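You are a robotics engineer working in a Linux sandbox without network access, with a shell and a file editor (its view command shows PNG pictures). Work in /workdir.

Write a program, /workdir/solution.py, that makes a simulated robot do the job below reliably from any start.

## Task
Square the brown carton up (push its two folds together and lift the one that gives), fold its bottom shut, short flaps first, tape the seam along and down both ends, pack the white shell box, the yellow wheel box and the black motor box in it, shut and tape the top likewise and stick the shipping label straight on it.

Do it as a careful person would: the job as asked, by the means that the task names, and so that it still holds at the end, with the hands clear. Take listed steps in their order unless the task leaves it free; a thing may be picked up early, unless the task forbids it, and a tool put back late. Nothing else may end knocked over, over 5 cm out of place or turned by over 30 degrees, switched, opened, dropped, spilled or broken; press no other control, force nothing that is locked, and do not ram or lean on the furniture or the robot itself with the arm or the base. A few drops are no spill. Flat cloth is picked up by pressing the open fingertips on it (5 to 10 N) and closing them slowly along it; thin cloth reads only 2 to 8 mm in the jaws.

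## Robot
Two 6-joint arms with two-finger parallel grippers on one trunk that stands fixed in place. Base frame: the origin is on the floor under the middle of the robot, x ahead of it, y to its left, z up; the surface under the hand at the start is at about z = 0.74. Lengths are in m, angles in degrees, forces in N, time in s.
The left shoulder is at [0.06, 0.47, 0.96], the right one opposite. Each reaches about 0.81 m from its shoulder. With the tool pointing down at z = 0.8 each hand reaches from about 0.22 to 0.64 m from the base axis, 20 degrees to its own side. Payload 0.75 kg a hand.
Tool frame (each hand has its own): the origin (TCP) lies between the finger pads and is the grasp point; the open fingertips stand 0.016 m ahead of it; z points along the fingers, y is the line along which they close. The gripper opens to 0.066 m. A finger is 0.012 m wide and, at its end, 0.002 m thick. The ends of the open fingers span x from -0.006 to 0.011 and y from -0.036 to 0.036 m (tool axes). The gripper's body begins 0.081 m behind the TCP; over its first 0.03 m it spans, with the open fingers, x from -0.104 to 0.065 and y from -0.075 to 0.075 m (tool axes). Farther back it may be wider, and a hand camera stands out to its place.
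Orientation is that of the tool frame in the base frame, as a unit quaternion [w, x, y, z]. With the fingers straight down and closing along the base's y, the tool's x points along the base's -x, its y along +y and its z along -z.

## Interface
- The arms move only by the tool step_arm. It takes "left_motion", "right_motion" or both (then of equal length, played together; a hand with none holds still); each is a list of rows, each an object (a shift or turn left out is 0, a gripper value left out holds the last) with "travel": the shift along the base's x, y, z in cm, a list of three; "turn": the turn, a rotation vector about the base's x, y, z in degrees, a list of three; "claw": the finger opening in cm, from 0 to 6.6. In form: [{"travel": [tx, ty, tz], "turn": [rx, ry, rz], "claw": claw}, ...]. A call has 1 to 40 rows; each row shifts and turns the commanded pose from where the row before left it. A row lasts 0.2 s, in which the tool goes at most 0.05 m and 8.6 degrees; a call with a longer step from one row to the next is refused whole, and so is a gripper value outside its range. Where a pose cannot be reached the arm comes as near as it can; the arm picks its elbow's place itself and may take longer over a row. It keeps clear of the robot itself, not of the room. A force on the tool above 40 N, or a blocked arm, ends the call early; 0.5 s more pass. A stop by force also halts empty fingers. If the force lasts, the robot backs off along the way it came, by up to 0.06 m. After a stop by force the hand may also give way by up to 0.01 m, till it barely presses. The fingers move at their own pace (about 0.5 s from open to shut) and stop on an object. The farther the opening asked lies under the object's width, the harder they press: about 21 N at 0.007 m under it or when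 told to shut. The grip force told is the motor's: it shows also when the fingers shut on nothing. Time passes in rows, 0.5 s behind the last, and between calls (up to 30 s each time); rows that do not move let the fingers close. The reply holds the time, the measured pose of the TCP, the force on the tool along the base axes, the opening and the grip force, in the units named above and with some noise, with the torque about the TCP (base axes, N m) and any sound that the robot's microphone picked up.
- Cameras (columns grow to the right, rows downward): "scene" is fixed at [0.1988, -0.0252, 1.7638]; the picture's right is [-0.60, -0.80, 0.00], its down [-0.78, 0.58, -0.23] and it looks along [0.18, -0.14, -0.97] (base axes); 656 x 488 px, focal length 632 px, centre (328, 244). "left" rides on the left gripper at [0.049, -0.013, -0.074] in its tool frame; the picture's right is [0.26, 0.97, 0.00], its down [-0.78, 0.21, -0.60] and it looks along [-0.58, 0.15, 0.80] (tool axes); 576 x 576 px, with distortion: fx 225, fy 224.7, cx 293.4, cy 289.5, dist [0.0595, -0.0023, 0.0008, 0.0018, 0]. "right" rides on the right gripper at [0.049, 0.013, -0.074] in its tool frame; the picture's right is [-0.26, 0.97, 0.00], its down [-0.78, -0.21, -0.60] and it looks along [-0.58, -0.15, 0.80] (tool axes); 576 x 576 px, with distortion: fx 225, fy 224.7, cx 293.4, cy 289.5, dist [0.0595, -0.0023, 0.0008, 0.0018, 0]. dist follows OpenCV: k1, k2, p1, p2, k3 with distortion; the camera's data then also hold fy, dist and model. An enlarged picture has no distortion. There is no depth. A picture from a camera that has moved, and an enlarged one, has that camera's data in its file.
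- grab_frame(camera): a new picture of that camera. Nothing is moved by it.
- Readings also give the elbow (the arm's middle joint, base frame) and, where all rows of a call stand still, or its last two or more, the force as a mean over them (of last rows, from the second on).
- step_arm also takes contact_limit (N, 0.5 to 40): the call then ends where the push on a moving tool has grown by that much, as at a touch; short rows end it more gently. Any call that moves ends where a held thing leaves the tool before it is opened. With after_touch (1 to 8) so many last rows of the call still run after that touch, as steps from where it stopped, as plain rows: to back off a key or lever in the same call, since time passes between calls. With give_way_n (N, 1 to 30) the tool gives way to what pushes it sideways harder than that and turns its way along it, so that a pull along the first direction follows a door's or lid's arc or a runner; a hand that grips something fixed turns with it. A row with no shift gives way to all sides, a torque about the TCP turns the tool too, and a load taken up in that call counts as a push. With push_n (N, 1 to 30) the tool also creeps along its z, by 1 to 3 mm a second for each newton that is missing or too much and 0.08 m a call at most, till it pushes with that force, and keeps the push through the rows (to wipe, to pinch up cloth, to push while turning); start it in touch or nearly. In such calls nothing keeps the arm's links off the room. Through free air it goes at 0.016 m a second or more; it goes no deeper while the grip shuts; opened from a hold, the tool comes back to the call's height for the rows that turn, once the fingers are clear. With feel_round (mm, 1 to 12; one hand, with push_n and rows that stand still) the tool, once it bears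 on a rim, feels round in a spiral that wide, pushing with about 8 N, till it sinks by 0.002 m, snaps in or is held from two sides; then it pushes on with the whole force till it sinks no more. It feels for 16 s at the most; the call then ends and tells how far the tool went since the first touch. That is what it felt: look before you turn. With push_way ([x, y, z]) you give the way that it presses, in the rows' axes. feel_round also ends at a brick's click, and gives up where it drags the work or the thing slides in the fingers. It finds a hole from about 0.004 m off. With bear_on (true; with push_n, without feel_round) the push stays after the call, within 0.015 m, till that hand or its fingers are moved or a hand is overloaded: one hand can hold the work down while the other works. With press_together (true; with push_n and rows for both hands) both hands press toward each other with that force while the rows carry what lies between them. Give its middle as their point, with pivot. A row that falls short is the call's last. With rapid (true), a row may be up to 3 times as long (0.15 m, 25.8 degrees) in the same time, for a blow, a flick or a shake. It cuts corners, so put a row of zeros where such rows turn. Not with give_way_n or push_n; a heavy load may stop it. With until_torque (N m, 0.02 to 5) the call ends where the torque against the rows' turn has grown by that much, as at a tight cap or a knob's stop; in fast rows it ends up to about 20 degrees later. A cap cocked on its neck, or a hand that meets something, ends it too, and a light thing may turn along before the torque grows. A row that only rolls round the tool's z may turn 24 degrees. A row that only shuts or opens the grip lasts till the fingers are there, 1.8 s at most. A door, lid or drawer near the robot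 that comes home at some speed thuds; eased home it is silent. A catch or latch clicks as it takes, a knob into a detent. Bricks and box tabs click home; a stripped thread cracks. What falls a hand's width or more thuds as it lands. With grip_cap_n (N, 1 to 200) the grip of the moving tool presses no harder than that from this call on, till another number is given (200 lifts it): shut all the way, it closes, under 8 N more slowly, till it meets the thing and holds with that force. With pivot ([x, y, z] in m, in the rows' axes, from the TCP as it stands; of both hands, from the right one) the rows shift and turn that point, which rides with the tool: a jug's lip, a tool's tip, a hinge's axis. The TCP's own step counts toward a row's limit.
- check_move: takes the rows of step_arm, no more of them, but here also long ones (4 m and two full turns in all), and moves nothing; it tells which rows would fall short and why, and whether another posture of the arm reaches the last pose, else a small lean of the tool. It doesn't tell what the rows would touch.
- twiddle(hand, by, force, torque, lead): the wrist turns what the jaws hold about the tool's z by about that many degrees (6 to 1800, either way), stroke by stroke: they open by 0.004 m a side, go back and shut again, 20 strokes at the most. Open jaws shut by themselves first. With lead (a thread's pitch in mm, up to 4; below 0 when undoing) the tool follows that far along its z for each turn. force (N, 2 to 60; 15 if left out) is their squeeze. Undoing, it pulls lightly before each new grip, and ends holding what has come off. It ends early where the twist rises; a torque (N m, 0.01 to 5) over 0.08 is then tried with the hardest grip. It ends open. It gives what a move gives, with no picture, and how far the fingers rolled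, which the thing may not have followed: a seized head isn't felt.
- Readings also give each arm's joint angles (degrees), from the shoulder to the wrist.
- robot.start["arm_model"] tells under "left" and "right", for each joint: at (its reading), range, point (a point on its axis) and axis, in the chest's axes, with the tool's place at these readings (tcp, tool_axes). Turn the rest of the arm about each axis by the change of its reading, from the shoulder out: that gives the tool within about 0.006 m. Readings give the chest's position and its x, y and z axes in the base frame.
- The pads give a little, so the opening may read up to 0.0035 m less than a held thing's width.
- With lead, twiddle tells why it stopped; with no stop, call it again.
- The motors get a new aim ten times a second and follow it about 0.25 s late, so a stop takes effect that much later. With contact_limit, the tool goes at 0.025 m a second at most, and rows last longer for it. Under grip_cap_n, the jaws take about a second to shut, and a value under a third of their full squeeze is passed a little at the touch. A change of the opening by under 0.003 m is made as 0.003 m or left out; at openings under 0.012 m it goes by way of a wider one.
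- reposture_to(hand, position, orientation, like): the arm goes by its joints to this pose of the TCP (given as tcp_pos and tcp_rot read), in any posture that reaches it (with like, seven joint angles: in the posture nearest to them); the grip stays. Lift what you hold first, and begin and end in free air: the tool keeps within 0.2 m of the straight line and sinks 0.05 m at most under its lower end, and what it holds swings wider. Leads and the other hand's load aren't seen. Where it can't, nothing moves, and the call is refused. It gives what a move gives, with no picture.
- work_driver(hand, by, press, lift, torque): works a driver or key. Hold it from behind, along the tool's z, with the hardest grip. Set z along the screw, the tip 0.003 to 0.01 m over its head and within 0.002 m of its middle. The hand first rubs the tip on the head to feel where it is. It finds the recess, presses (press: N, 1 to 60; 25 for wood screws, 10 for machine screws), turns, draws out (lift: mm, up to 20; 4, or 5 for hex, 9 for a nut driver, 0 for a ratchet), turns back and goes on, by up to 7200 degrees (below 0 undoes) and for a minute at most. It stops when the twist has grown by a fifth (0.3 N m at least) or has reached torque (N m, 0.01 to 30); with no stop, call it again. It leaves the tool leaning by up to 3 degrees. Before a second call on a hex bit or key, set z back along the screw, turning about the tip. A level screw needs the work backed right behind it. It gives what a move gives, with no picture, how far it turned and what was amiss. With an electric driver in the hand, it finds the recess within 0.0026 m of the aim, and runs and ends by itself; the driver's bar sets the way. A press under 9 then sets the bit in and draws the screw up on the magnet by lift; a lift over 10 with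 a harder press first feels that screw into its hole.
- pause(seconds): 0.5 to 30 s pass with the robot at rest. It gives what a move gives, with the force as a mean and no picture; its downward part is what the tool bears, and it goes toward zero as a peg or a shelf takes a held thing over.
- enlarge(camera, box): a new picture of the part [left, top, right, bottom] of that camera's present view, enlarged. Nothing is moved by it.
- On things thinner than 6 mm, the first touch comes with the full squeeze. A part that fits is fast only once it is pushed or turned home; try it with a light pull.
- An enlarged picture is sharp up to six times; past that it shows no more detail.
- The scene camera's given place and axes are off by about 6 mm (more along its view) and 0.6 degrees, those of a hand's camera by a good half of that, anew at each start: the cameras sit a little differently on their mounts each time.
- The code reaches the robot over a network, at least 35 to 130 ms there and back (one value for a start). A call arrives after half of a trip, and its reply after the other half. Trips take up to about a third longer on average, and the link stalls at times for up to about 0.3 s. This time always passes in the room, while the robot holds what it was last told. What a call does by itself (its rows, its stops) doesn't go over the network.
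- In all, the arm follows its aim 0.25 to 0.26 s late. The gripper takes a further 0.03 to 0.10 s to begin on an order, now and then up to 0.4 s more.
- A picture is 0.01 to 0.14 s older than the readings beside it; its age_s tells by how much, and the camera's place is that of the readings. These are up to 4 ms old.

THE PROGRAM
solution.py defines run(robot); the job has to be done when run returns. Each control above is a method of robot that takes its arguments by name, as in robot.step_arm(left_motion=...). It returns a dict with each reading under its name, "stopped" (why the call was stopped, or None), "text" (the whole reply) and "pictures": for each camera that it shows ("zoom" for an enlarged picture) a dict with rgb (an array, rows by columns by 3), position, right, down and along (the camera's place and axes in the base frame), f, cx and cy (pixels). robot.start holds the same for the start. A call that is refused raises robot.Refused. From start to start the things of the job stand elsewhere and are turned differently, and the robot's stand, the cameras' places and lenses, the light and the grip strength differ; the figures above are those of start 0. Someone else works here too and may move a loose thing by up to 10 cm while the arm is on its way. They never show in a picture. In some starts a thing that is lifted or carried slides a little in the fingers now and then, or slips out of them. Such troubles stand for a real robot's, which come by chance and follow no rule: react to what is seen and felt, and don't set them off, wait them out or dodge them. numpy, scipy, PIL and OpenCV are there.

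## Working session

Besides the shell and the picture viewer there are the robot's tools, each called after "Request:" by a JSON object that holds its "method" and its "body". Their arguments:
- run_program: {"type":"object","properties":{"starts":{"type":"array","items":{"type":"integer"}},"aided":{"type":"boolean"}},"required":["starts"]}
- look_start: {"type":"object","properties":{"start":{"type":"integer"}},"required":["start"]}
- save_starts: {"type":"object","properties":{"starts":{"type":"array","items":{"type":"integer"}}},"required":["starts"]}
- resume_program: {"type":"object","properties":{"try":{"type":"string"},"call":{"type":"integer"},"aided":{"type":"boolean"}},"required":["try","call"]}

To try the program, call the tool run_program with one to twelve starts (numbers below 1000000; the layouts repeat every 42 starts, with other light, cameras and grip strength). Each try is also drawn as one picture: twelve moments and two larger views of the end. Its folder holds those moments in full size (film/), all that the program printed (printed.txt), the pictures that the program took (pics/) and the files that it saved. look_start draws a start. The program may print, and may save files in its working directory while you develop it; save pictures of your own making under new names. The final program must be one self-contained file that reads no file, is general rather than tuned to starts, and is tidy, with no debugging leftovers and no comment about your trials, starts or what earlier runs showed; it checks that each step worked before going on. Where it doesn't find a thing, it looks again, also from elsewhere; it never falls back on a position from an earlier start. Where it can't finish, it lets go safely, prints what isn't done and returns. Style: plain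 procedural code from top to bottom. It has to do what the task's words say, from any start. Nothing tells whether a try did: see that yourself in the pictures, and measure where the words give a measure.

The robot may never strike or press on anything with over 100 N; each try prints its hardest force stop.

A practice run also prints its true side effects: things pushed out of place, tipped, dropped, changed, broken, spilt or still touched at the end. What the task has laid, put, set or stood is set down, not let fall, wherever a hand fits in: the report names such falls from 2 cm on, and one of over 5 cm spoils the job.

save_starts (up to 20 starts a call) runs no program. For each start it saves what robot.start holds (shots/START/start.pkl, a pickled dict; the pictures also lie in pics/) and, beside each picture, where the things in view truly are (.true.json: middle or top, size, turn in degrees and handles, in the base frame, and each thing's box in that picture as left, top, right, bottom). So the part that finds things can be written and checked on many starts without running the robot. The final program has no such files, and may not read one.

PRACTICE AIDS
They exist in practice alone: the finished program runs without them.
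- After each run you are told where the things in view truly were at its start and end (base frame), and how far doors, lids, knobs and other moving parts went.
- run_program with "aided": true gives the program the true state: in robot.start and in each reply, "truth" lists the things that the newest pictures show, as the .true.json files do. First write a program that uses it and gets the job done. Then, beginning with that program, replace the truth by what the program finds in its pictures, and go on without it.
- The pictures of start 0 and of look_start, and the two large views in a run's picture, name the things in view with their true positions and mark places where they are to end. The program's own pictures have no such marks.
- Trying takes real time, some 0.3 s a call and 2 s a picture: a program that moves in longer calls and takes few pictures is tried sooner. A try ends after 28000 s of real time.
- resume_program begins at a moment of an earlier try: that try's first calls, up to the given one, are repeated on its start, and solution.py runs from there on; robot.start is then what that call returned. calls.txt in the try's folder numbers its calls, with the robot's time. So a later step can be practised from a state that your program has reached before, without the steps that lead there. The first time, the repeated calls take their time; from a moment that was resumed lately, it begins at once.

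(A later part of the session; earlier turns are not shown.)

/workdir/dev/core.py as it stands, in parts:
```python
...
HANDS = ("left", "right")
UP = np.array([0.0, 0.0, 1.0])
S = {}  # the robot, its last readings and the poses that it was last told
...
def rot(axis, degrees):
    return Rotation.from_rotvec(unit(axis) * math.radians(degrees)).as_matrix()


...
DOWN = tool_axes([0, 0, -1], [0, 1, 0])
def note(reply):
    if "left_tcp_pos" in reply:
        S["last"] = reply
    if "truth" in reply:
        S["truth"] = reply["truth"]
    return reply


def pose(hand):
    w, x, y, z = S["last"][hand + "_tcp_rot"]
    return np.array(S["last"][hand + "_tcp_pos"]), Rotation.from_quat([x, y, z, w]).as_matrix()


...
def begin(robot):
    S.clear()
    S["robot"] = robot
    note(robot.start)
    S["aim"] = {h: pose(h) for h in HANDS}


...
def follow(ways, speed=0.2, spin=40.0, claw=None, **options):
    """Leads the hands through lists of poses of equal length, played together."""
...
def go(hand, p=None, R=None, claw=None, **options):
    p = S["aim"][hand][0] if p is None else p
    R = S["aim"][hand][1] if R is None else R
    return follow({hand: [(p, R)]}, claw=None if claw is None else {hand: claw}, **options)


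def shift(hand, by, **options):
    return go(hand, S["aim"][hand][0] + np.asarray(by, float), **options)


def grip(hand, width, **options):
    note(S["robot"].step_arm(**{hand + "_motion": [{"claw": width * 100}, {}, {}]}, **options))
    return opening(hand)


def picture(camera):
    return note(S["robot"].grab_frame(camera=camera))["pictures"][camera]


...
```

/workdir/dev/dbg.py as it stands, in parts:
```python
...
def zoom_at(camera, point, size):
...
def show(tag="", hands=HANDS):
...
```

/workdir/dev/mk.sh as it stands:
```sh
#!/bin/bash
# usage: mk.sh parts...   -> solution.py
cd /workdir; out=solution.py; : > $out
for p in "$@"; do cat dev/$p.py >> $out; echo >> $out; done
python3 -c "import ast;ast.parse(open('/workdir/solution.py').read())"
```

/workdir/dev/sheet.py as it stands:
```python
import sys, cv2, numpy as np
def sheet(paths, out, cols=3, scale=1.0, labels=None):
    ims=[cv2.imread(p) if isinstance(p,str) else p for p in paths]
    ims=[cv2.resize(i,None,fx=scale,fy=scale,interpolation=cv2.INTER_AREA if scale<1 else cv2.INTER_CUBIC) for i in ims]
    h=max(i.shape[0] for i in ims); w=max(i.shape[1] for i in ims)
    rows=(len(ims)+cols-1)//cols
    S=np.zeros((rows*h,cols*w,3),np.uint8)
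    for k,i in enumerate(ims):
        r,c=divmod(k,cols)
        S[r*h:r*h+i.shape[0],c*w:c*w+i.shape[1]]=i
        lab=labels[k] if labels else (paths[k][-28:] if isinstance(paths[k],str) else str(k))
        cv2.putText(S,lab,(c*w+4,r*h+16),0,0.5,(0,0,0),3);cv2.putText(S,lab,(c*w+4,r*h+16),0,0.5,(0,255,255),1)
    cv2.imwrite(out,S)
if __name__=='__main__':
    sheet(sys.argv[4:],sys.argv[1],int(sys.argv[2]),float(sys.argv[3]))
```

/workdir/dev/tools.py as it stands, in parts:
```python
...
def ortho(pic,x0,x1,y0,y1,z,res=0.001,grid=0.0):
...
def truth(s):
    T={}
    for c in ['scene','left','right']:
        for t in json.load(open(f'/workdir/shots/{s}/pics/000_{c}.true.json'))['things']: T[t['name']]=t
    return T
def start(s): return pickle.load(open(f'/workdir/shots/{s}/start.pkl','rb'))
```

View /workdir/dev/out/a.png

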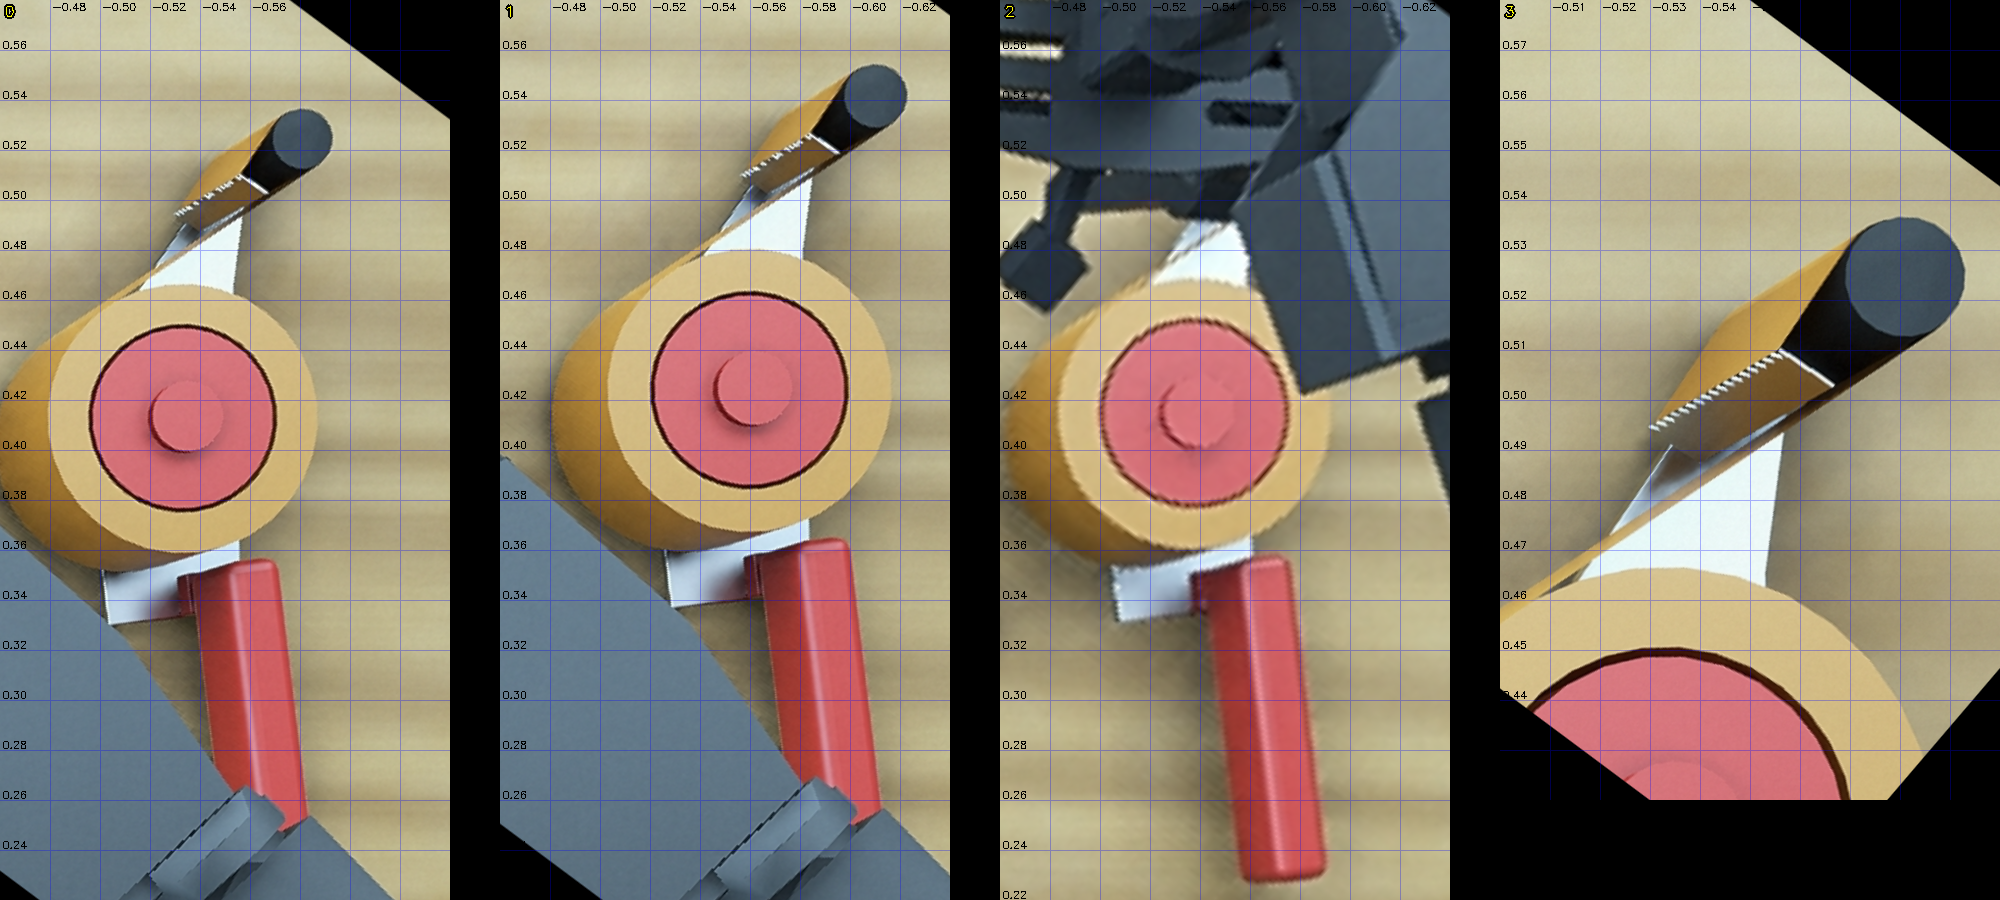

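```bash
cd /workdir; cat > dev/kin.py <<'E'


SHOULDER = {"left": np.array([0.06, 0.47, 0.96]), "right": np.array([0.06, -0.47, 0.96])}
UPPER_ARM, UPPER_BEND, FOREARM, HAND_LENGTH = 0.3059, math.degrees(math.atan2(0.06, 0.3)), 0.3, 0.1997
RANGES = np.array([[-175, 175], [-104, 70], [2, 178], [-175, 175], [-105, 126], [-175, 175]], float)


def solve_arm(hand, p, R, flip=False):
    """The six joint angles for a tool pose, or None where the wrist is out of reach."""
    side = 1 if hand == "right" else -1
    d = np.asarray(p) - HAND_LENGTH * R[:, 2] - SHOULDER[hand]
    span = np.linalg.norm(d)
    if not 0.05 < span < UPPER_ARM + FOREARM - 1e-4:
        return None
    pan = math.degrees(math.atan2(d[1], d[0]))
    rise = math.degrees(math.asin(d[2] / span))
    upper = rise + math.degrees(math.acos((UPPER_ARM ** 2 + span ** 2 - FOREARM ** 2) / (2 * UPPER_ARM * span)))
    fore = rise - math.degrees(math.acos((FOREARM ** 2 + span ** 2 - UPPER_ARM ** 2) / (2 * FOREARM * span)))
    lean = 90 - UPPER_BEND - upper
    M = (rot(UP, pan) @ rot([0, 1, 0], -fore)).T @ R
    bend = math.degrees(math.acos(np.clip(M[0, 2], -1, 1)))
    roll = math.degrees(math.atan2(M[1, 2], -M[2, 2]))
    if flip:
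        bend, roll = -bend, roll - math.copysign(180, roll)
    N = (rot([1, 0, 0], roll) @ rot([0, 1, 0], bend)).T @ M
    twist = math.degrees(math.atan2(N[2, 1], N[1, 1]))
    return np.array([side * pan, lean, 90 - fore - lean, side * roll, bend, side * twist])
E
cat > dev/t.py <<'E'
from tools import *
exec(open('kin.py').read())
for s in [0,1,2,5]:
    st=start(s)
    for h in HANDS:
        w,x,y,z=st[h+'_tcp_rot']; R=Rotation.from_quat([x,y,z,w]).as_matrix()
        print(st[h+'_joint angles'], solve_arm(h,st[h+'_tcp_pos'],R).round(1))
        P=np.array(st['arm_model'][h]['point']); print(np.linalg.norm(np.diff(np.vstack([P,st['arm_model'][h]['tcp']]),axis=0),axis=1), P[1], st['chest position'])
print(set((tuple(start(s)['chest position']),tuple(np.ravel(start(s)['chest axes']))) for s in range(42)))
print([ (truth(s)['brown carton']['foot_top_z'],truth(s)['brown carton']['size']) for s in range(42) if 'brown carton' in truth(s)][:10])
for n in ['white shell box','yellow wheel box','black motor box','brown carton inside','red tape gun','label feeder','shipping label']:
    print(n,set(tuple(truth(s)[n]['size']) for s in range(60) if n in truth(s)))
print(set(k for s in range(60) for k in truth(s)))
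for s in range(42):
    T=truth(s)
    if 'brown carton left wall' in T: print(s,T['brown carton left wall']['axis'],T['brown carton left wall']['now'],end='; ')
E
cd dev; python3 t.py
```

```text
[55.1, 32.3, 0.0, 60.9, 0.0, 87.8, 55.0] [55.2 32.2 61.  -0.1 87.7 55.2]
[0.048  0.     0.3058 0.2    0.1    0.1048 0.095 ] [0.06 0.47 0.  ] [-0.0001, 0.0001, 0.9598]
[19.1, 8.9, 0.0, 81.1, 0.1, 90.6, 18.9] [19.1  8.7 81.3  0.  90.5 19. ]
[0.0481 0.     0.3059 0.2    0.1    0.1047 0.095 ] [ 0.06 -0.47  0.  ] [-0.0001, 0.0001, 0.9598]
[60.3, 15.4, 0.0, 68.1, 0.0, 97.3, 60.2] [60.2 15.2 68.2 -0.  97.3 60.2]
[0.048  0.     0.3059 0.2    0.0999 0.1047 0.095 ] [0.06 0.47 0.  ] [-0.0001, 0.0001, 0.9601]
[52.2, 18.5, 0.0, 77.6, 0.0, 84.6, 52.1] [52.3 18.4 77.9 -0.1 84.4 52.2]
[0.0481 0.     0.3059 0.2    0.1    0.1047 0.095 ] [ 0.06 -0.47  0.  ] [-0.0001, 0.0001, 0.9601]
[56.6, 41.3, 0.0, 36.8, 0.1, 102.8, 56.5] [ 56.6  41.1  37.    0.1 102.8  56.5]
[0.048  0.     0.3058 0.2    0.1    0.1048 0.0949] [0.06 0.47 0.  ] [-0.0002, 0.0, 0.9598]
[13.5, 4.5, 0.0, 95.7, -0.2, 80.4, 13.3] [13.5  4.4 95.8 -0.3 80.2 13.3]
[0.0481 0.     0.3058 0.2    0.1001 0.1047 0.095 ] [ 0.06 -0.47  0.  ] [-0.0002, 0.0, 0.9598]
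[40.9, 8.8, 0.0, 86.2, 0.0, 85.8, 40.8] [41.   8.6 86.4 -0.  85.6 41. ]
[0.048  0.     0.3059 0.2    0.1    0.1048 0.095 ] [0.06 0.47 0.  ] [-0.0, 0.0002, 0.9599]
[54.0, 26.9, 0.0, 69.6, 0.1, 84.2, 53.9] [54.1 26.8 69.9 -0.1 84.1 54. ]
[0.0481 0.     0.3058 0.2    0.1    0.1048 0.095 ] [ 0.06 -0.47  0.  ] [-0.0, 0.0002, 0.9599]
{((0.0002, 0.0001, 0.9601), (np.float64(1.0), np.float64(-0.0002), np.float64(0.0), np.float64(0.0002), np.float64(1.0), np.float64(0.0), np.float64(0.0), np.float64(0.0), np.float64(1.0))), ((0.0001, -0.0002, 0.9601), (np.float64(1.0), np.float64(-0.0002), np.float64(0.0), np.float64(0.0002), np.float64(1.0), np.float64(0.0), np.float64(0.0), np.float64(0.0), np.float64(1.0))), ((-0.0001, 0.0001, 0.9598), (np.float64(1.0), np.float64(0.0), np.float64(0.0), np.float64(0.0), np.float64(1.0), np.float64(0.0), np.float64(0.0), np.float64(0.0), np.float64(1.0))), ((-0.0001, -0.0, 0.96), (np.float64(1.0), np.float64(-0.0002), np.float64(0.0), np.float64(0.0002), np.float64(1.0), np.float64(0.0), np.float64(0.0), np.float64(0.0), np.float64(1.0))), ((-0.0, 0.0001, 0.9601), (np.float64(1.0), np.float64(-0.0002), np.float64(0.0), np.float64(0.0002), np.float64(1.0), np.float64(0.0), np.float64(0.0), np.float64(0.0), np.float64(1.0))), ((-0.0001, -0.0, 0.9599), (np.float64(1.0), np.float64(-0.0002), np.float64(0.0), np.float64(0.0002), np.float64(1.0), np.float64(0.0), np.float64(0.0), np.float64(0.0), np.float64(1.0))), ((-0.0, 0.0001, 0.9601), (np.float64(1.0), np.float64(0.0), np.float64(0.0), np.float64(0.0), np.float64(1.0), np.float64(0.0), np.float64(0.0), np.float64(0.0), np.float64(1.0))), ((-0.0001, 0.0001, 0.9601), (np.float64(1.0), np.float64(-0.0002), np.float64(0.0), np.float64(0.0002), np.float64(1.0), np.float64(0.0), np.float64(0.0), np.float64(0.0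), np.float64(1.0))), ((0.0, 0.0, 0.9598), (np.float64(1.0), np.float64(-0.0002), np.float64(0.0), np.float64(0.0002), np.float64(1.0), np.float64(0.0), np.float64(0.0), np.float64(0.0), np.float64(1.0))), ((-0.0, -0.0, 0.9599), (np.float64(1.0), np.float64(-0.0002), np.float64(0.0), np.float64(0.0002), np.float64(1.0), np.float64(0.0), np.float64(0.0), np.float64(0.0), np.float64(1.0))), ((-0.0001, 0.0, 0.9599), (np.float64(1.0), np.float64(0.0), np.float64(0.0), np.float64(0.0), np.float64(1.0), np.float64(0.0), np.float64(0.0), np.float64(0.0), np.float64(1.0))), ((-0.0001, 0.0001, 0.9601), (np.float64(1.0), np.float64(0.0), np.float64(0.0), np.float64(0.0), np.float64(1.0), np.float64(0.0), np.float64(0.0), np.float64(0.0), np.float64(1.0))), ((-0.0, 0.0002, 0.9599), (np.float64(1.0), np.float64(0.0), np.float64(0.0), np.float64(0.0), np.float64(1.0), np.float64(0.0), np.float64(0.0), np.float64(0.0), np.float64(1.0))), ((-0.0, 0.0001, 0.96), (np.float64(1.0), np.float64(0.0), np.float64(0.0), np.float64(0.0), np.float64(1.0), np.float64(0.0), np.float64(0.0), np.float64(0.0), np.float64(1.0))), ((0.0001, 0.0, 0.96), (np.float64(1.0), np.float64(-0.0002), np.float64(0.0), np.float64(0.0002), np.float64(1.0), np.float64(0.0), np.float64(0.0), np.float64(0.0), np.float64(1.0))), ((0.0, -0.0001, 0.9599), (np.float64(1.0), np.float64(-0.0002), np.float64(0.0), np.float64(0.0002), np.float64(1.0), np.float64(0.0), np.float64(0.0), np.float64(0.0), np.float64(1.0))), ((-0.0001, 0.0, 0.9601), (np.float64(1.0), np.float64(0.0), np.float64(0.0), np.float64(0.0), np.float64(1.0), np.float64(0.0), np.float64(0.0), np.float64(0.0), np.float64(1.0))), ((-0.0, -0.0001, 0.9599), (np.float64(1.0), np.float64(0.0), np.float64(0.0), np.float64(0.0), np.float64(1.0), np.float64(0.0), np.float64(0.0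), np.float64(0.0), np.float64(1.0))), ((-0.0, -0.0001, 0.96), (np.float64(1.0), np.float64(0.0), np.float64(0.0), np.float64(0.0), np.float64(1.0), np.float64(0.0), np.float64(0.0), np.float64(0.0), np.float64(1.0))), ((-0.0001, 0.0001, 0.9602), (np.float64(1.0), np.float64(0.0), np.float64(0.0), np.float64(0.0), np.float64(1.0), np.float64(0.0), np.float64(0.0), np.float64(0.0), np.float64(1.0))), ((-0.0002, -0.0001, 0.96), (np.float64(1.0), np.float64(-0.0002), np.float64(0.0), np.float64(0.0002), np.float64(1.0), np.float64(0.0), np.float64(0.0), np.float64(0.0), np.float64(1.0))), ((-0.0002, 0.0, 0.9598), (np.float64(1.0), np.float64(0.0), np.float64(0.0), np.float64(0.0), np.float64(1.0), np.float64(0.0), np.float64(0.0), np.float64(0.0), np.float64(1.0))), ((-0.0, 0.0, 0.9601), (np.float64(1.0), np.float64(0.0), np.float64(0.0), np.float64(0.0), np.float64(1.0), np.float64(0.0), np.float64(0.0), np.float64(0.0), np.float64(1.0))), ((0.0, -0.0, 0.9601), (np.float64(1.0), np.float64(-0.0002), np.float64(0.0), np.float64(0.0002), np.float64(1.0), np.float64(0.0), np.float64(0.0), np.float64(0.0), np.float64(1.0))), ((-0.0001, -0.0001, 0.96), (np.float64(1.0), np.float64(-0.0002), np.float64(0.0), np.float64(0.0002), np.float64(1.0), np.float64(0.0), np.float64(0.0), np.float64(0.0), np.float64(1.0))), ((0.0, -0.0, 0.96), (np.float64(1.0), np.float64(-0.0002), np.float64(0.0), np.float64(0.0002), np.float64(1.0), np.float64(0.0), np.float64(0.0), np.float64(0.0), np.float64(1.0))), ((0.0001, 0.0, 0.9598), (np.float64(1.0), np.float64(-0.0002), np.float64(0.0), np.float64(0.0002), np.float64(1.0), np.float64(0.0), np.float64(0.0), np.float64(0.0), np.float64(1.0))), ((0.0001, -0.0002, 0.9599), (np.float64(1.0), np.float64(0.0), np.float64(0.0), np.float64(0.0), np.float64(1.0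), np.float64(0.0), np.float64(0.0), np.float64(0.0), np.float64(1.0))), ((0.0001, -0.0, 0.9599), (np.float64(1.0), np.float64(-0.0002), np.float64(0.0), np.float64(0.0002), np.float64(1.0), np.float64(0.0), np.float64(0.0), np.float64(0.0), np.float64(1.0))), ((-0.0001, 0.0002, 0.9598), (np.float64(1.0), np.float64(0.0), np.float64(0.0), np.float64(0.0), np.float64(1.0), np.float64(0.0), np.float64(0.0), np.float64(0.0), np.float64(1.0))), ((0.0, -0.0002, 0.96), (np.float64(1.0), np.float64(-0.0002), np.float64(0.0), np.float64(0.0002), np.float64(1.0), np.float64(0.0), np.float64(0.0), np.float64(0.0), np.float64(1.0))), ((0.0001, 0.0002, 0.9601), (np.float64(1.0), np.float64(0.0), np.float64(0.0), np.float64(0.0), np.float64(1.0), np.float64(0.0), np.float64(0.0), np.float64(0.0), np.float64(1.0))), ((0.0, -0.0001, 0.9601), (np.float64(1.0), np.float64(0.0), np.float64(0.0), np.float64(0.0), np.float64(1.0), np.float64(0.0), np.float64(0.0), np.float64(0.0), np.float64(1.0))), ((-0.0001, 0.0001, 0.9599), (np.float64(1.0), np.float64(0.0), np.float64(0.0), np.float64(0.0), np.float64(1.0), np.float64(0.0), np.float64(0.0), np.float64(0.0), np.float64(1.0))), ((-0.0001, 0.0001, 0.9599), (np.float64(1.0), np.float64(-0.0002), np.float64(0.0), np.float64(0.0002), np.float64(1.0), np.float64(0.0), np.float64(0.0), np.float64(0.0), np.float64(1.0)))}
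[([0.74, 0.743], [0.22, 0.101, 0.004]), ([0.74, 0.743], [0.22, 0.101, 0.004]), ([0.74, 0.743], [0.22, 0.101, 0.004]), ([0.74, 0.743], [0.22, 0.101, 0.004]), ([0.74, 0.743], [0.22, 0.101, 0.004]), ([0.74, 0.743], [0.22, 0.101, 0.004]), ([0.74, 0.743], [0.22, 0.101, 0.004]), ([0.74, 0.743], [0.22, 0.101, 0.004]), ([0.74, 0.743], [0.22, 0.101, 0.004]), ([0.74, 0.743], [0.22, 0.101, 0.004])]
white shell box {(0.16, 0.05, 0.068)}
yellow wheel box {(0.112, 0.032, 0.03)}
black motor box {(0.058, 0.042, 0.036)}
brown carton inside {(0.208, 0.138)}
red tape gun {(0.307, 0.125, 0.058)}
label feeder {(0.12, 0.118, 0.075)}
shipping label {(0.06, 0.09, 0.0)}
{'yellow wheel box', 'white shell box', 'black motor box', 'brown carton inside', 'brown carton right bottom flap', 'red tape gun', 'brown carton front bottom flap', 'brown carton back bottom flap', 'brown carton', 'brown carton back wall', 'red tote', 'brown carton right wall', 'carton leaflet', 'brown carton front top flap', 'brown carton left wall', 'brown carton left top flap', 'brown carton left bottom flap', 'shipping label', 'label feeder', 'brown carton back top flap'}
0 [-0.92, -0.39, 0.0] 2.0; 1 [-1.0, 0.02, 0.0] 2.0; 2 [-1.0, 0.1, 0.0] 2.0; 3 [-1.0, 0.08, 0.0] 2.0; 4 [-0.99, 0.15, 0.0] 2.0; 5 [-0.95, -0.32, 0.0] 2.0; 6 [-1.0, 0.0, 0.0] 2.0; 7 [-1.0, -0.07, 0.0] 2.0; 8 [-1.0, -0.08, 0.0] 2.0; 9 [-1.0, 0.08, 0.0] 2.0; 10 [-0.97, -0.25, 0.0] 2.0; 11 [-1.0, 0.0, 0.0] 2.0; 12 [-0.96, -0.29, 0.0] 2.0; 13 [-0.96, -0.3, 0.0] 2.0; 14 [-0.85, -0.53, 0.0] 2.0; 15 [-0.99, -0.15, 0.0] 2.0; 16 [-0.91, -0.42, 0.0] 2.0; 17 [-1.0, 0.0, 0.0] 2.0; 18 [-0.93, -0.37, 0.0] 2.0; 19 [-0.99, 0.11, 0.0] 2.0; 20 [-1.0, 0.0, 0.0] 2.0; 21 [-0.98, -0.2, 0.0] 2.0; 22 [-1.0, 0.01, 0.0] 2.0; 23 [-0.98, -0.21, 0.0] 2.0; 24 [-0.95, -0.31, 0.0] 2.0; 25 [-1.0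, -0.09, 0.0] 2.0; 26 [-0.98, -0.22, 0.0] 2.0; 27 [-1.0, -0.07, 0.0] 2.0; 28 [-0.97, 0.25, 0.0] 2.0; 29 [-1.0, -0.05, 0.0] 2.0; 30 [-0.96, -0.27, 0.0] 2.0; 31 [-0.98, 0.22, 0.0] 2.0; 32 [-0.92, -0.39, 0.0] 2.0; 33 [-0.99, -0.13, 0.0] 2.0; 34 [-0.89, -0.45, 0.0] 2.0; 35 [-1.0, -0.07, 0.0] 2.0; 36 [-1.0, -0.09, 0.0] 2.0; 37 [-0.99, -0.15, 0.0] 2.0; 38 [-0.93, 0.37, 0.0] 2.0; 39 [-1.0, 0.0, 0.0] 2.0; 40 [-1.0, 0.0, 0.0] 2.0; 41 [-0.98, -0.19, 0.0] 2.0; 
```

```bash
cd /workdir; sed -i 's/UPPER_BEND, FOREARM, HAND_LENGTH = 0.3059, math.degrees(math.atan2(0.06, 0.3))/UPPER_BEND, FOREARM, HAND_LENGTH = 0.3059, 11.15/' dev/kin.py; cat > dev/t.py <<'E'
from tools import *
ims=[];L=[8,15,28,35,38,20,31,10,34]
for s in L:
    ims.append(ortho(start(s)['pictures']['scene'],0.0,0.9,-0.8,0.55,0.74,0.002,0.1))
sheet(ims,'/workdir/dev/out/a.png',3,labels=[str(s) for s in L])
for s in range(60):
    T=truth(s)
    if 'carton leaflet' in T: print(s,T['carton leaflet'])
print([(s,truth(s)['red tote']['centre']) for s in range(42) if 'red tote' in truth(s)])
E
cd dev; python3 t.py | cut -c1-600
```

```text
1 {'name': 'carton leaflet', 'centre': [0.752, -0.056, 0.873], 'size': [0.42, 0.193, 0.265], 'yaw': -92.0, 'tilt': 0, 'foot_top_z': [0.74, 1.005], 'box': [269, 325, 591, 574]}
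6 {'name': 'carton leaflet', 'centre': [0.738, -0.057, 0.873], 'size': [0.42, 0.193, 0.265], 'yaw': -98.0, 'tilt': 0, 'foot_top_z': [0.74, 1.005], 'box': [230, 337, 587, 587]}
7 {'name': 'carton leaflet', 'centre': [0.648, -0.138, 0.873], 'size': [0.42, 0.193, 0.265], 'yaw': -85.0, 'tilt': 0, 'foot_top_z': [0.74, 1.005], 'box': [241, 256, 487, 441]}
8 {'name': 'carton leaflet', 'centre': [0.741, 0.09, 0.873], 'size': [0.42, 0.193, 0.265], 'yaw': -94.0, 'tilt': 0, 'foot_top_z': [0.74, 1.005], 'box': [271, 332, 592, 607]}
17 {'name': 'carton leaflet', 'centre': [0.699, 0.04, 0.873], 'size': [0.42, 0.193, 0.265], 'yaw': -90.0, 'tilt': 0, 'foot_top_z': [0.74, 1.005], 'box': [287, 283, 606, 531]}
21 {'name': 'carton leaflet', 'centre': [0.699, 0.032, 0.873], 'size': [0.42, 0.193, 0.265], 'yaw': -84.0, 'tilt': 0, 'foot_top_z': [0.74, 1.005], 'box': [290, 290, 586, 522]}
25 {'name': 'carton leaflet', 'centre': [0.714, -0.031, 0.873], 'size': [0.42, 0.193, 0.265], 'yaw': -98.0, 'tilt': 0, 'foot_top_z': [0.74, 1.005], 'box': [233, 327, 534, 588]}
28 {'name': 'carton leaflet', 'centre': [0.709, -0.016, 0.873], 'size': [0.42, 0.193, 0.265], 'yaw': -91.0, 'tilt': 0, 'foot_top_z': [0.74, 1.005], 'box': [253, 312, 544, 530]}
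37 {'name': 'carton leaflet', 'centre': [0.768, -0.035, 0.873], 'size': [0.42, 0.193, 0.265], 'yaw': -94.0, 'tilt': 0, 'foot_top_z': [0.74, 1.005], 'box': [288, 319, 614, 608]}
38 {'name': 'carton leaflet', 'centre': [0.769, -0.057, 0.873], 'size': [0.42, 0.193, 0.265], 'yaw': -99.0, 'tilt': 0, 'foot_top_z': [0.74, 1.005], 'box': [328, 287, 607, 545]}
46 {'name': 'carton leaflet', 'centre': [0.69, -0.082, 0.873], 'size': [0.42, 0.193, 0.265], 'yaw': -91.0, 'tilt': 0, 'foot_top_z': [0.74, 1.005], 'box': [232, 305, 549, 560]}
48 {'name': 'carton leaflet', 'centre': [0.738, -0.057, 0.873], 'size': [0.42, 0.193, 0.265], 'yaw': -98.0, 'tilt': 0, 'foot_top_z': [0.74, 1.005], 'box': [228, 329, 576, 587]}
49 {'name': 'carton leaflet', 'centre': [0.648, -0.138, 0.873], 'size': [0.42, 0.193, 0.265], 'yaw': -85.0, 'tilt': 0, 'foot_top_z': [0.74, 1.005], 'box': [243, 265, 462, 450]}
59 {'name': 'carton leaflet', 'centre': [0.699, 0.04, 0.873], 'size': [0.42, 0.193, 0.265], 'yaw': -90.0, 'tilt': 0, 'foot_top_z': [0.74, 1.005], 'box': [280, 292, 588, 515]}
[(5, [0.475, 0.52, 0.754]), (9, [0.425, 0.52, 0.754]), (19, [0.375, 0.37, 0.754]), (22, [0.475, 0.42, 0.754]), (23, [0.425, 0.47, 0.754]), (24, [0.475, 0.42, 0.754]), (26, [0.425, 0.52, 0.754]), (27, [0.425, 0.57, 0.754]), (30, [0.425, 0.47, 0.754]), (35, [0.475, 0.42, 0.754]), (40, [0.425, 0.52, 0.754]), (41, [0.475, 0.57, 0.754])]
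```

View /workdir/dev/out/a.png

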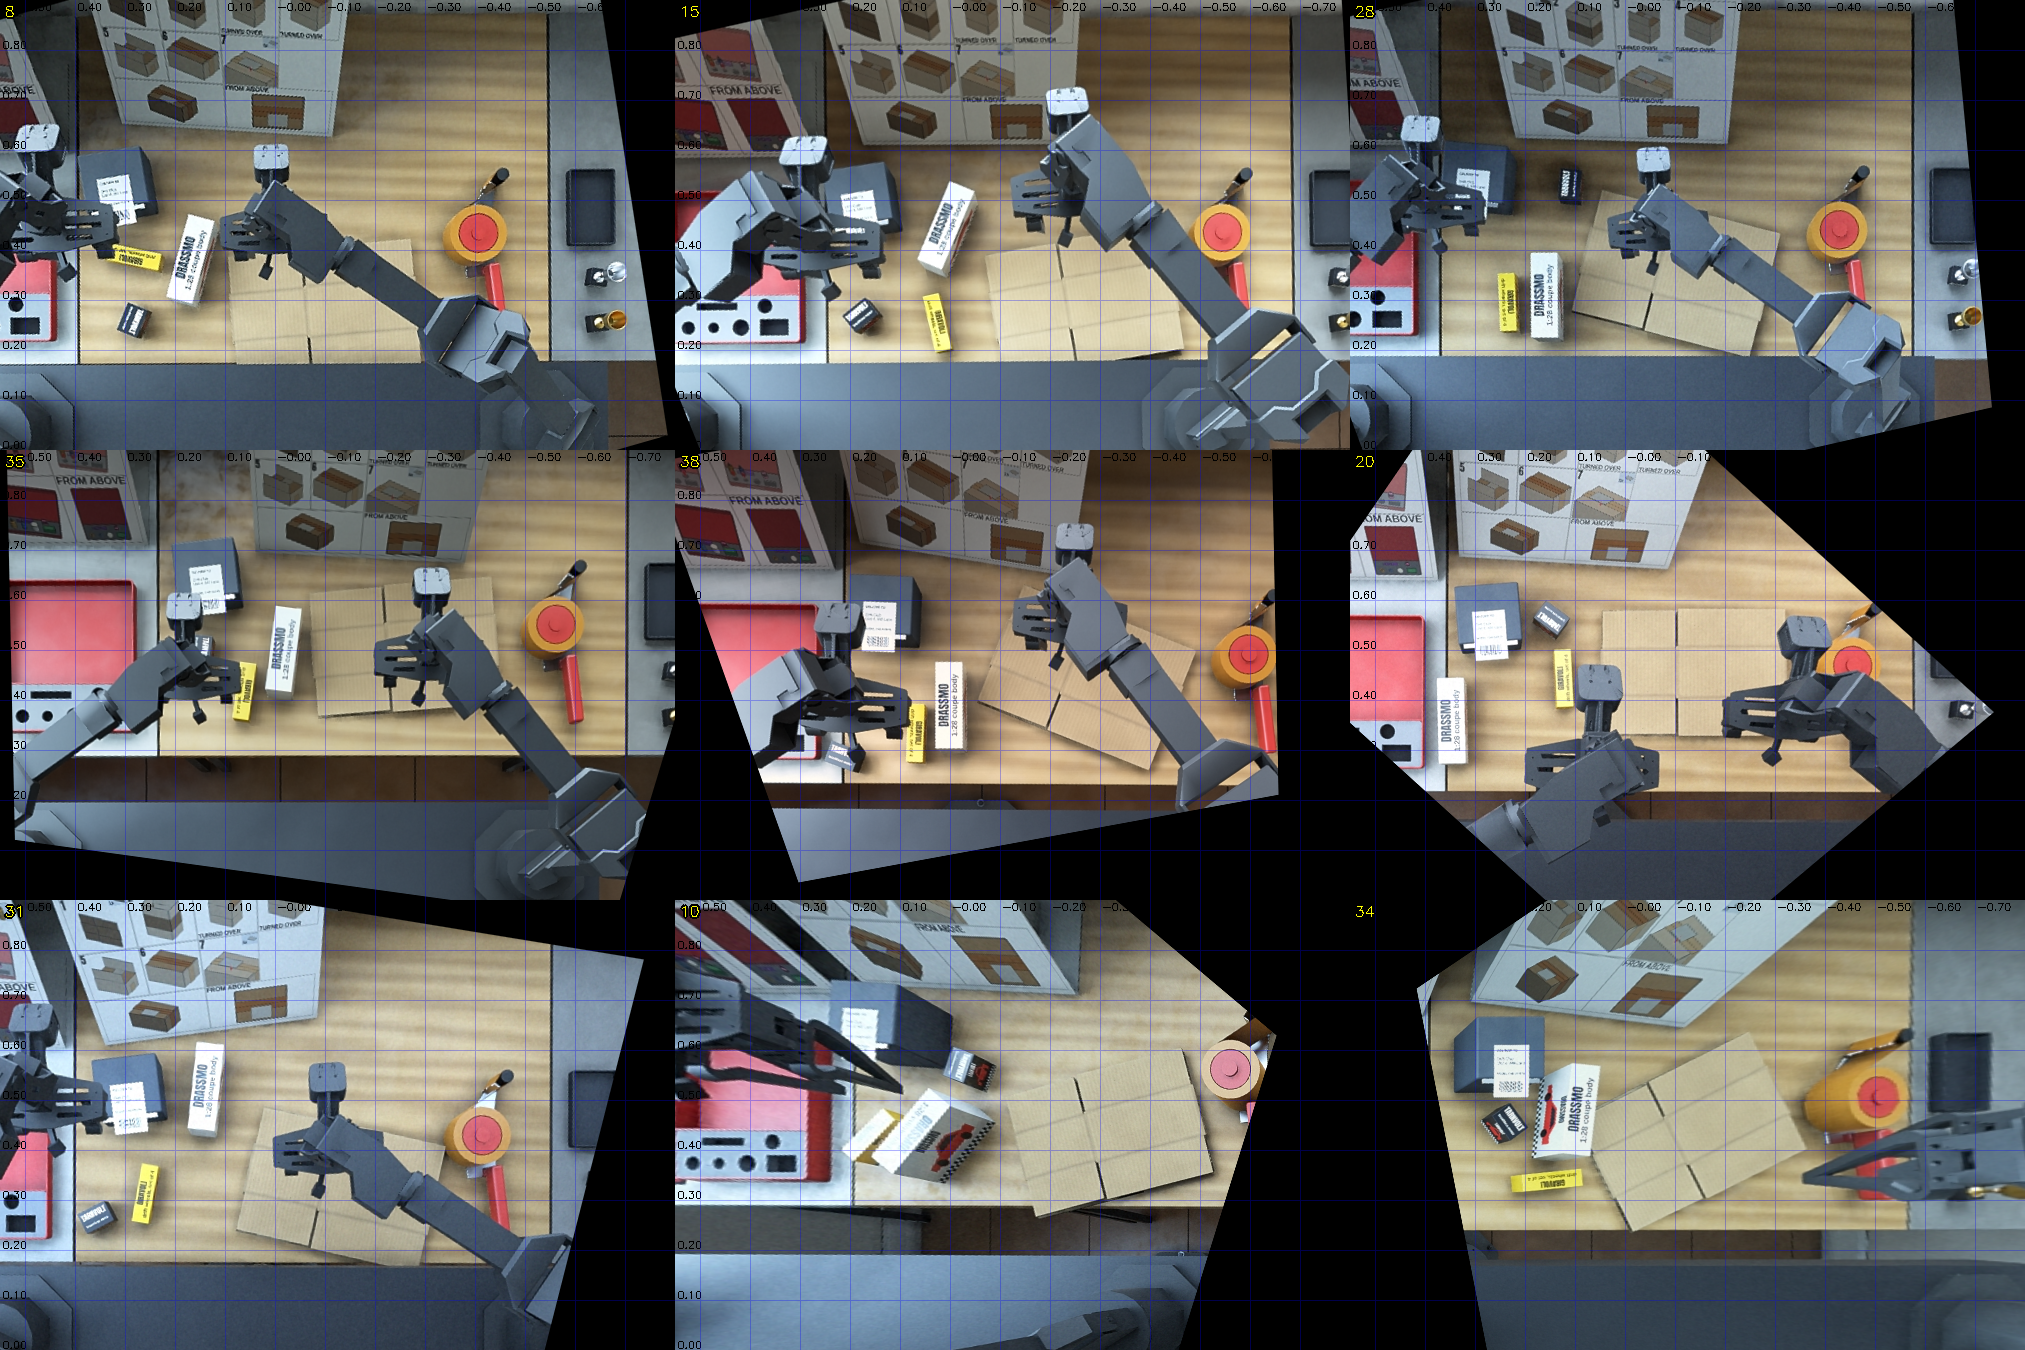

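```bash
cd /workdir; cat > dev/x.py <<'E'
def gs(tag):
    t=T("red tape gun"); show(tag,("right",)); print("      gun",t["centre"],t["yaw"],t["tilt"],t["handles"],t["foot_top_z"], S["last"]["right_gripper_force"], S["last"]["right_torque"])
def run(robot):
    begin(robot)
    h=np.array(T("red tape gun")["handles"][0])
    Rg=rot(UP,7)
    g=h+Rg@[0.042,0,0]
    follow({"left":[([0.3,0.3,1.05],DOWN)],"right":[(g+[0,0,0.1],Rg@DOWN)]},claw={"right":0.05}); gs("over")
    go("right",g+[0,0,-0.004],speed=0.08); gs("down")
    e=pose("right")[0]-S["aim"]["right"][0]
    shift("right",-e); gs("corr")
    picture("right")
    grip("right",0); gs("grip")
    shift("right",[0,0,0.1],speed=0.05); gs("lift")
    note(robot.pause(seconds=2)); gs("pause")
    picture("right"); gs("pic")
    go("right",[0.3,-0.3,0.95]); gs("moved")
    picture("right"); zoom_at("scene",[0.35,-0.3,0.9],0.4); gs("pic")
    # tool horizontal along +x, gun hanging head down
    go("right",[0.5,-0.25,1.06],rot([0,1,0],-90)@DOWN@rot(UP,180) if 0 else rot([0,1,0],-45)@DOWN); gs("45")
    picture("right"); gs("pic")
E
dev/mk.sh core kin dbg x
```

```text
(no output)
```

Request:
{"method": "run_program", "body": {"starts": [0], "aided": true}}

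```text
start 0: the program ran to its end; ended at 16 s after 13 calls; force stops 0; side effects: parcel gun is still touched; picture: runs/006_start0/film.png
truly, at the start (base frame, m): brown carton middle [0.361, -0.189, 0.742], turned -67.0 degrees; white shell box middle [0.282, 0.018, 0.774], turned -160.0 degrees; brown carton inside top [0.32, -0.206, 0.818], turned -67.0 degrees; yellow wheel box middle [0.316, 0.117, 0.755], turned 4.0 degrees; black motor box middle [0.331, 0.189, 0.758], turned -32.0 degrees; shipping label middle [0.459, 0.133, 0.815], turned -82.0 degrees; label feeder middle [0.496, 0.138, 0.777], turned -82.0 degrees; brown carton left top flap middle [0.426, -0.123, 0.748], turned to 0.0 degrees (shut 90.0, open 0.0); brown carton back wall middle [0.42, -0.327, 0.751], turned to 178.0 degrees (shut 90.0, open 0.0); brown carton left wall middle [0.348, -0.156, 0.748], turned to 2.0 degrees (shut 90.0, open 0.0); brown carton back top flap middle [0.502, -0.292, 0.751], turned to 0.0 degrees (shut 90.0, open 0.0); brown carton back bottom flap middle [0.338, -0.361, 0.751], turned to 0.0 degrees (shut 90.0, open 0.0); brown carton front top flap middle [0.443, -0.154, 0.742], turned to 0.0 degrees (shut 90.0, open 0.0); brown carton left bottom flap middle [0.269, -0.19, 0.748], turned to 0.0 degrees (shut 90.0, open 0.0); red tape gun middle [0.389, -0.549, 0.769], turned 7.0 degrees; brown carton front bottom flap middle [0.28, -0.223, 0.742], turned to 0.0 degrees (shut 90.0, open 0.0)
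truly, at the end (base frame, m): brown carton middle [0.361, -0.189, 0.742], turned -67.0 degrees; white shell box middle [0.282, 0.018, 0.774], turned -160.0 degrees; brown carton inside top [0.32, -0.206, 0.818], turned -67.0 degrees; yellow wheel box middle [0.316, 0.117, 0.755], turned 4.0 degrees; black motor box middle [0.331, 0.189, 0.758], turned -32.0 degrees; shipping label middle [0.459, 0.133, 0.815], turned -82.0 degrees; red tape gun middle [0.551, -0.232, 1.063], turned -2.0 degrees; brown carton back top flap middle [0.502, -0.292, 0.751], turned to 0.0 degrees (shut 90.0, open 0.0); carton leaflet middle [0.691, -0.152, 0.873], turned -93.0 degrees; brown carton back wall middle [0.42, -0.327, 0.751], turned to 178.0 degrees (shut 90.0, open 0.0); brown carton front top flap middle [0.443, -0.154, 0.742], turned to 0.0 degrees (shut 90.0, open 0.0); red tote middle [0.375, 0.42, 0.754], turned -90.0 degrees; brown carton left top flap middle [0.426, -0.123, 0.748], turned to 0.0 degrees (shut 90.0, open 0.0); brown carton left wall middle [0.348, -0.156, 0.748], turned to 2.0 degrees (shut 90.0, open 0.0); brown carton back bottom flap middle [0.338, -0.361, 0.751], turned to 0.0 degrees (shut 90.0, open 0.0); label feeder middle [0.496, 0.138, 0.777], turned -82.0 degrees
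truly, parts that move: brown carton left top flap turns from 90 (shut) to 0 (open) degrees: 0 at the start, 0 to 0 on the way, 0 at the end; brown carton back wall turns from 90 (shut) to 0 (open) degrees: 178 at the start, 178 to 178 on the way, 178 at the end; brown carton left wall turns from 90 (shut) to 0 (open) degrees: 2 at the start, 2 to 2 on the way, 2 at the end; brown carton back top flap turns from 90 (shut) to 0 (open) degrees: 0 at the start, 0 to 0 on the way, 0 at the end; brown carton back bottom flap turns from 90 (shut) to 0 (open) degrees: 0 at the start, 0 to 0 on the way, 0 at the end; brown carton front top flap turns from 90 (shut) to 0 (open) degrees: 0 at the start, 0 to 0 on the way, 0 at the end; brown carton left bottom flap turns from 90 (shut) to 0 (open) degrees: 0 at the start, 0 to 0 on the way, 0 at the end; brown carton front bottom flap turns from 90 (shut) to 0 (open) degrees: 0 at the start, 0 to 0 on the way, 0 at the end
over           t=2.2 | r p=[ 0.341 -0.574  0.876] e=[ 1 -2  7] r=[ 0.5 -0.8 -0. ] F=[ 1.8 -0.3  3. ] o=0.0502 
      gun [0.389, -0.549, 0.769] 7.0 0 [[0.298, -0.578, 0.769]] [0.74, 0.798] 0.1 [0.04, 0.14, -0.02]
down           t=4.2 | r p=[ 0.341 -0.574  0.774] e=[ 1 -1  9] r=[ 0.6 -0.9 -0.2] F=[ 2.3 -0.4  2.5] o=0.0502 
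      gun [0.389, -0.549, 0.769] 7.0 0 [[0.298, -0.578, 0.769]] [0.74, 0.798] 0.0 [0.06, 0.19, 0.01]
corr           t=5.0 | r p=[ 0.338 -0.573  0.764] e=[ 0 -1  9] r=[ 0.6 -0.9 -0.3] F=[1.  0.2 2.7] o=0.0502 
      gun [0.389, -0.549, 0.769] 7.0 0 [[0.298, -0.578, 0.769]] [0.74, 0.798] 0.2 [0.0, 0.18, 0.01]
grip           t=6.6 | r p=[ 0.338 -0.573  0.764] e=[-1 -1  8] r=[ 0.6 -0.8 -0. ] F=[-0.7 -1.2  6.2] o=0.0228 
      gun [0.389, -0.552, 0.769] 9.0 0 [[0.299, -0.583, 0.769]] [0.74, 0.798] 20.7 [0.1, -0.01, 0.04]
lift           t=9.2 | r p=[ 0.329 -0.569  0.85 ] e=[-10   3  -6] r=[1.5 1.8 0.1] F=[ 0.6  0.3 -8.4] o=0.0220 
      gun [0.383, -0.551, 0.83] 4.0 26 [[0.3, -0.575, 0.87]] [0.737, 0.924] 21.4 [-0.19, -0.02, 0.0]
pause          t=11.8 | r p=[ 0.33  -0.569  0.851] e=[-9  2 -5] r=[1.5 1.7 0.1] F=[-0.5  0.2 -8. ] o=0.0217 
      gun [0.383, -0.551, 0.831] 4.0 26 [[0.3, -0.575, 0.871]] [0.737, 0.925] 21.0 [-0.14, 0.01, 0.02]
pic            t=11.8 | r p=[ 0.33  -0.569  0.851] e=[-9  2 -5] r=[1.5 1.7 0.1] F=[-0.5  0.2 -8. ] o=0.0217 
      gun [0.383, -0.551, 0.831] 4.0 26 [[0.301, -0.575, 0.871]] [0.737, 0.925] 21.0 [-0.14, 0.01, 0.02]
moved          t=14.0 | r p=[ 0.294 -0.305  0.95 ] e=[-6 -5  0] r=[ 0.1  0.4 -0.1] F=[-4.2 -3.1 -5.2] o=0.0217 
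      gun [0.342, -0.278, 0.92] 5.0 36 [[0.268, -0.302, 0.975]] [0.804, 1.036] 20.8 [-0.03, 0.2, -0.02]
pic            t=14.0 | r p=[ 0.294 -0.305  0.95 ] e=[-6 -5  0] r=[ 0.1  0.4 -0.1] F=[-4.2 -3.1 -5.2] o=0.0217 
      gun [0.342, -0.277, 0.92] 5.0 36 [[0.268, -0.301, 0.975]] [0.804, 1.037] 20.8 [-0.03, 0.2, -0.02]
45             t=15.9 | r p=[ 0.496 -0.252  1.047] e=[ -4  -2 -13] r=[-0.5  1.5  0. ] F=[-5.8 -4.1 -5. ] o=0.0217 
      gun [0.55, -0.232, 1.063] -2.0 7 [[0.457, -0.246, 1.051]] [1.012, 1.113] 20.3 [-0.15, 0.49, -0.11]
pic            t=15.9 | r p=[ 0.496 -0.252  1.047] e=[ -4  -2 -13] r=[-0.5  1.5  0. ] F=[-5.8 -4.1 -5. ] o=0.0217 
      gun [0.551, -0.232, 1.063] -2.0 8 [[0.458, -0.246, 1.051]] [1.012, 1.113] 20.3 [-0.15, 0.49, -0.11]
```

```bash
cd /workdir; python3 dev/sheet.py dev/out/a.png 3 0.8 $(ls runs/006_start0/pics/*.png | tail -n +4) runs/006_start0/film/11*
```

```text
(no output)
```

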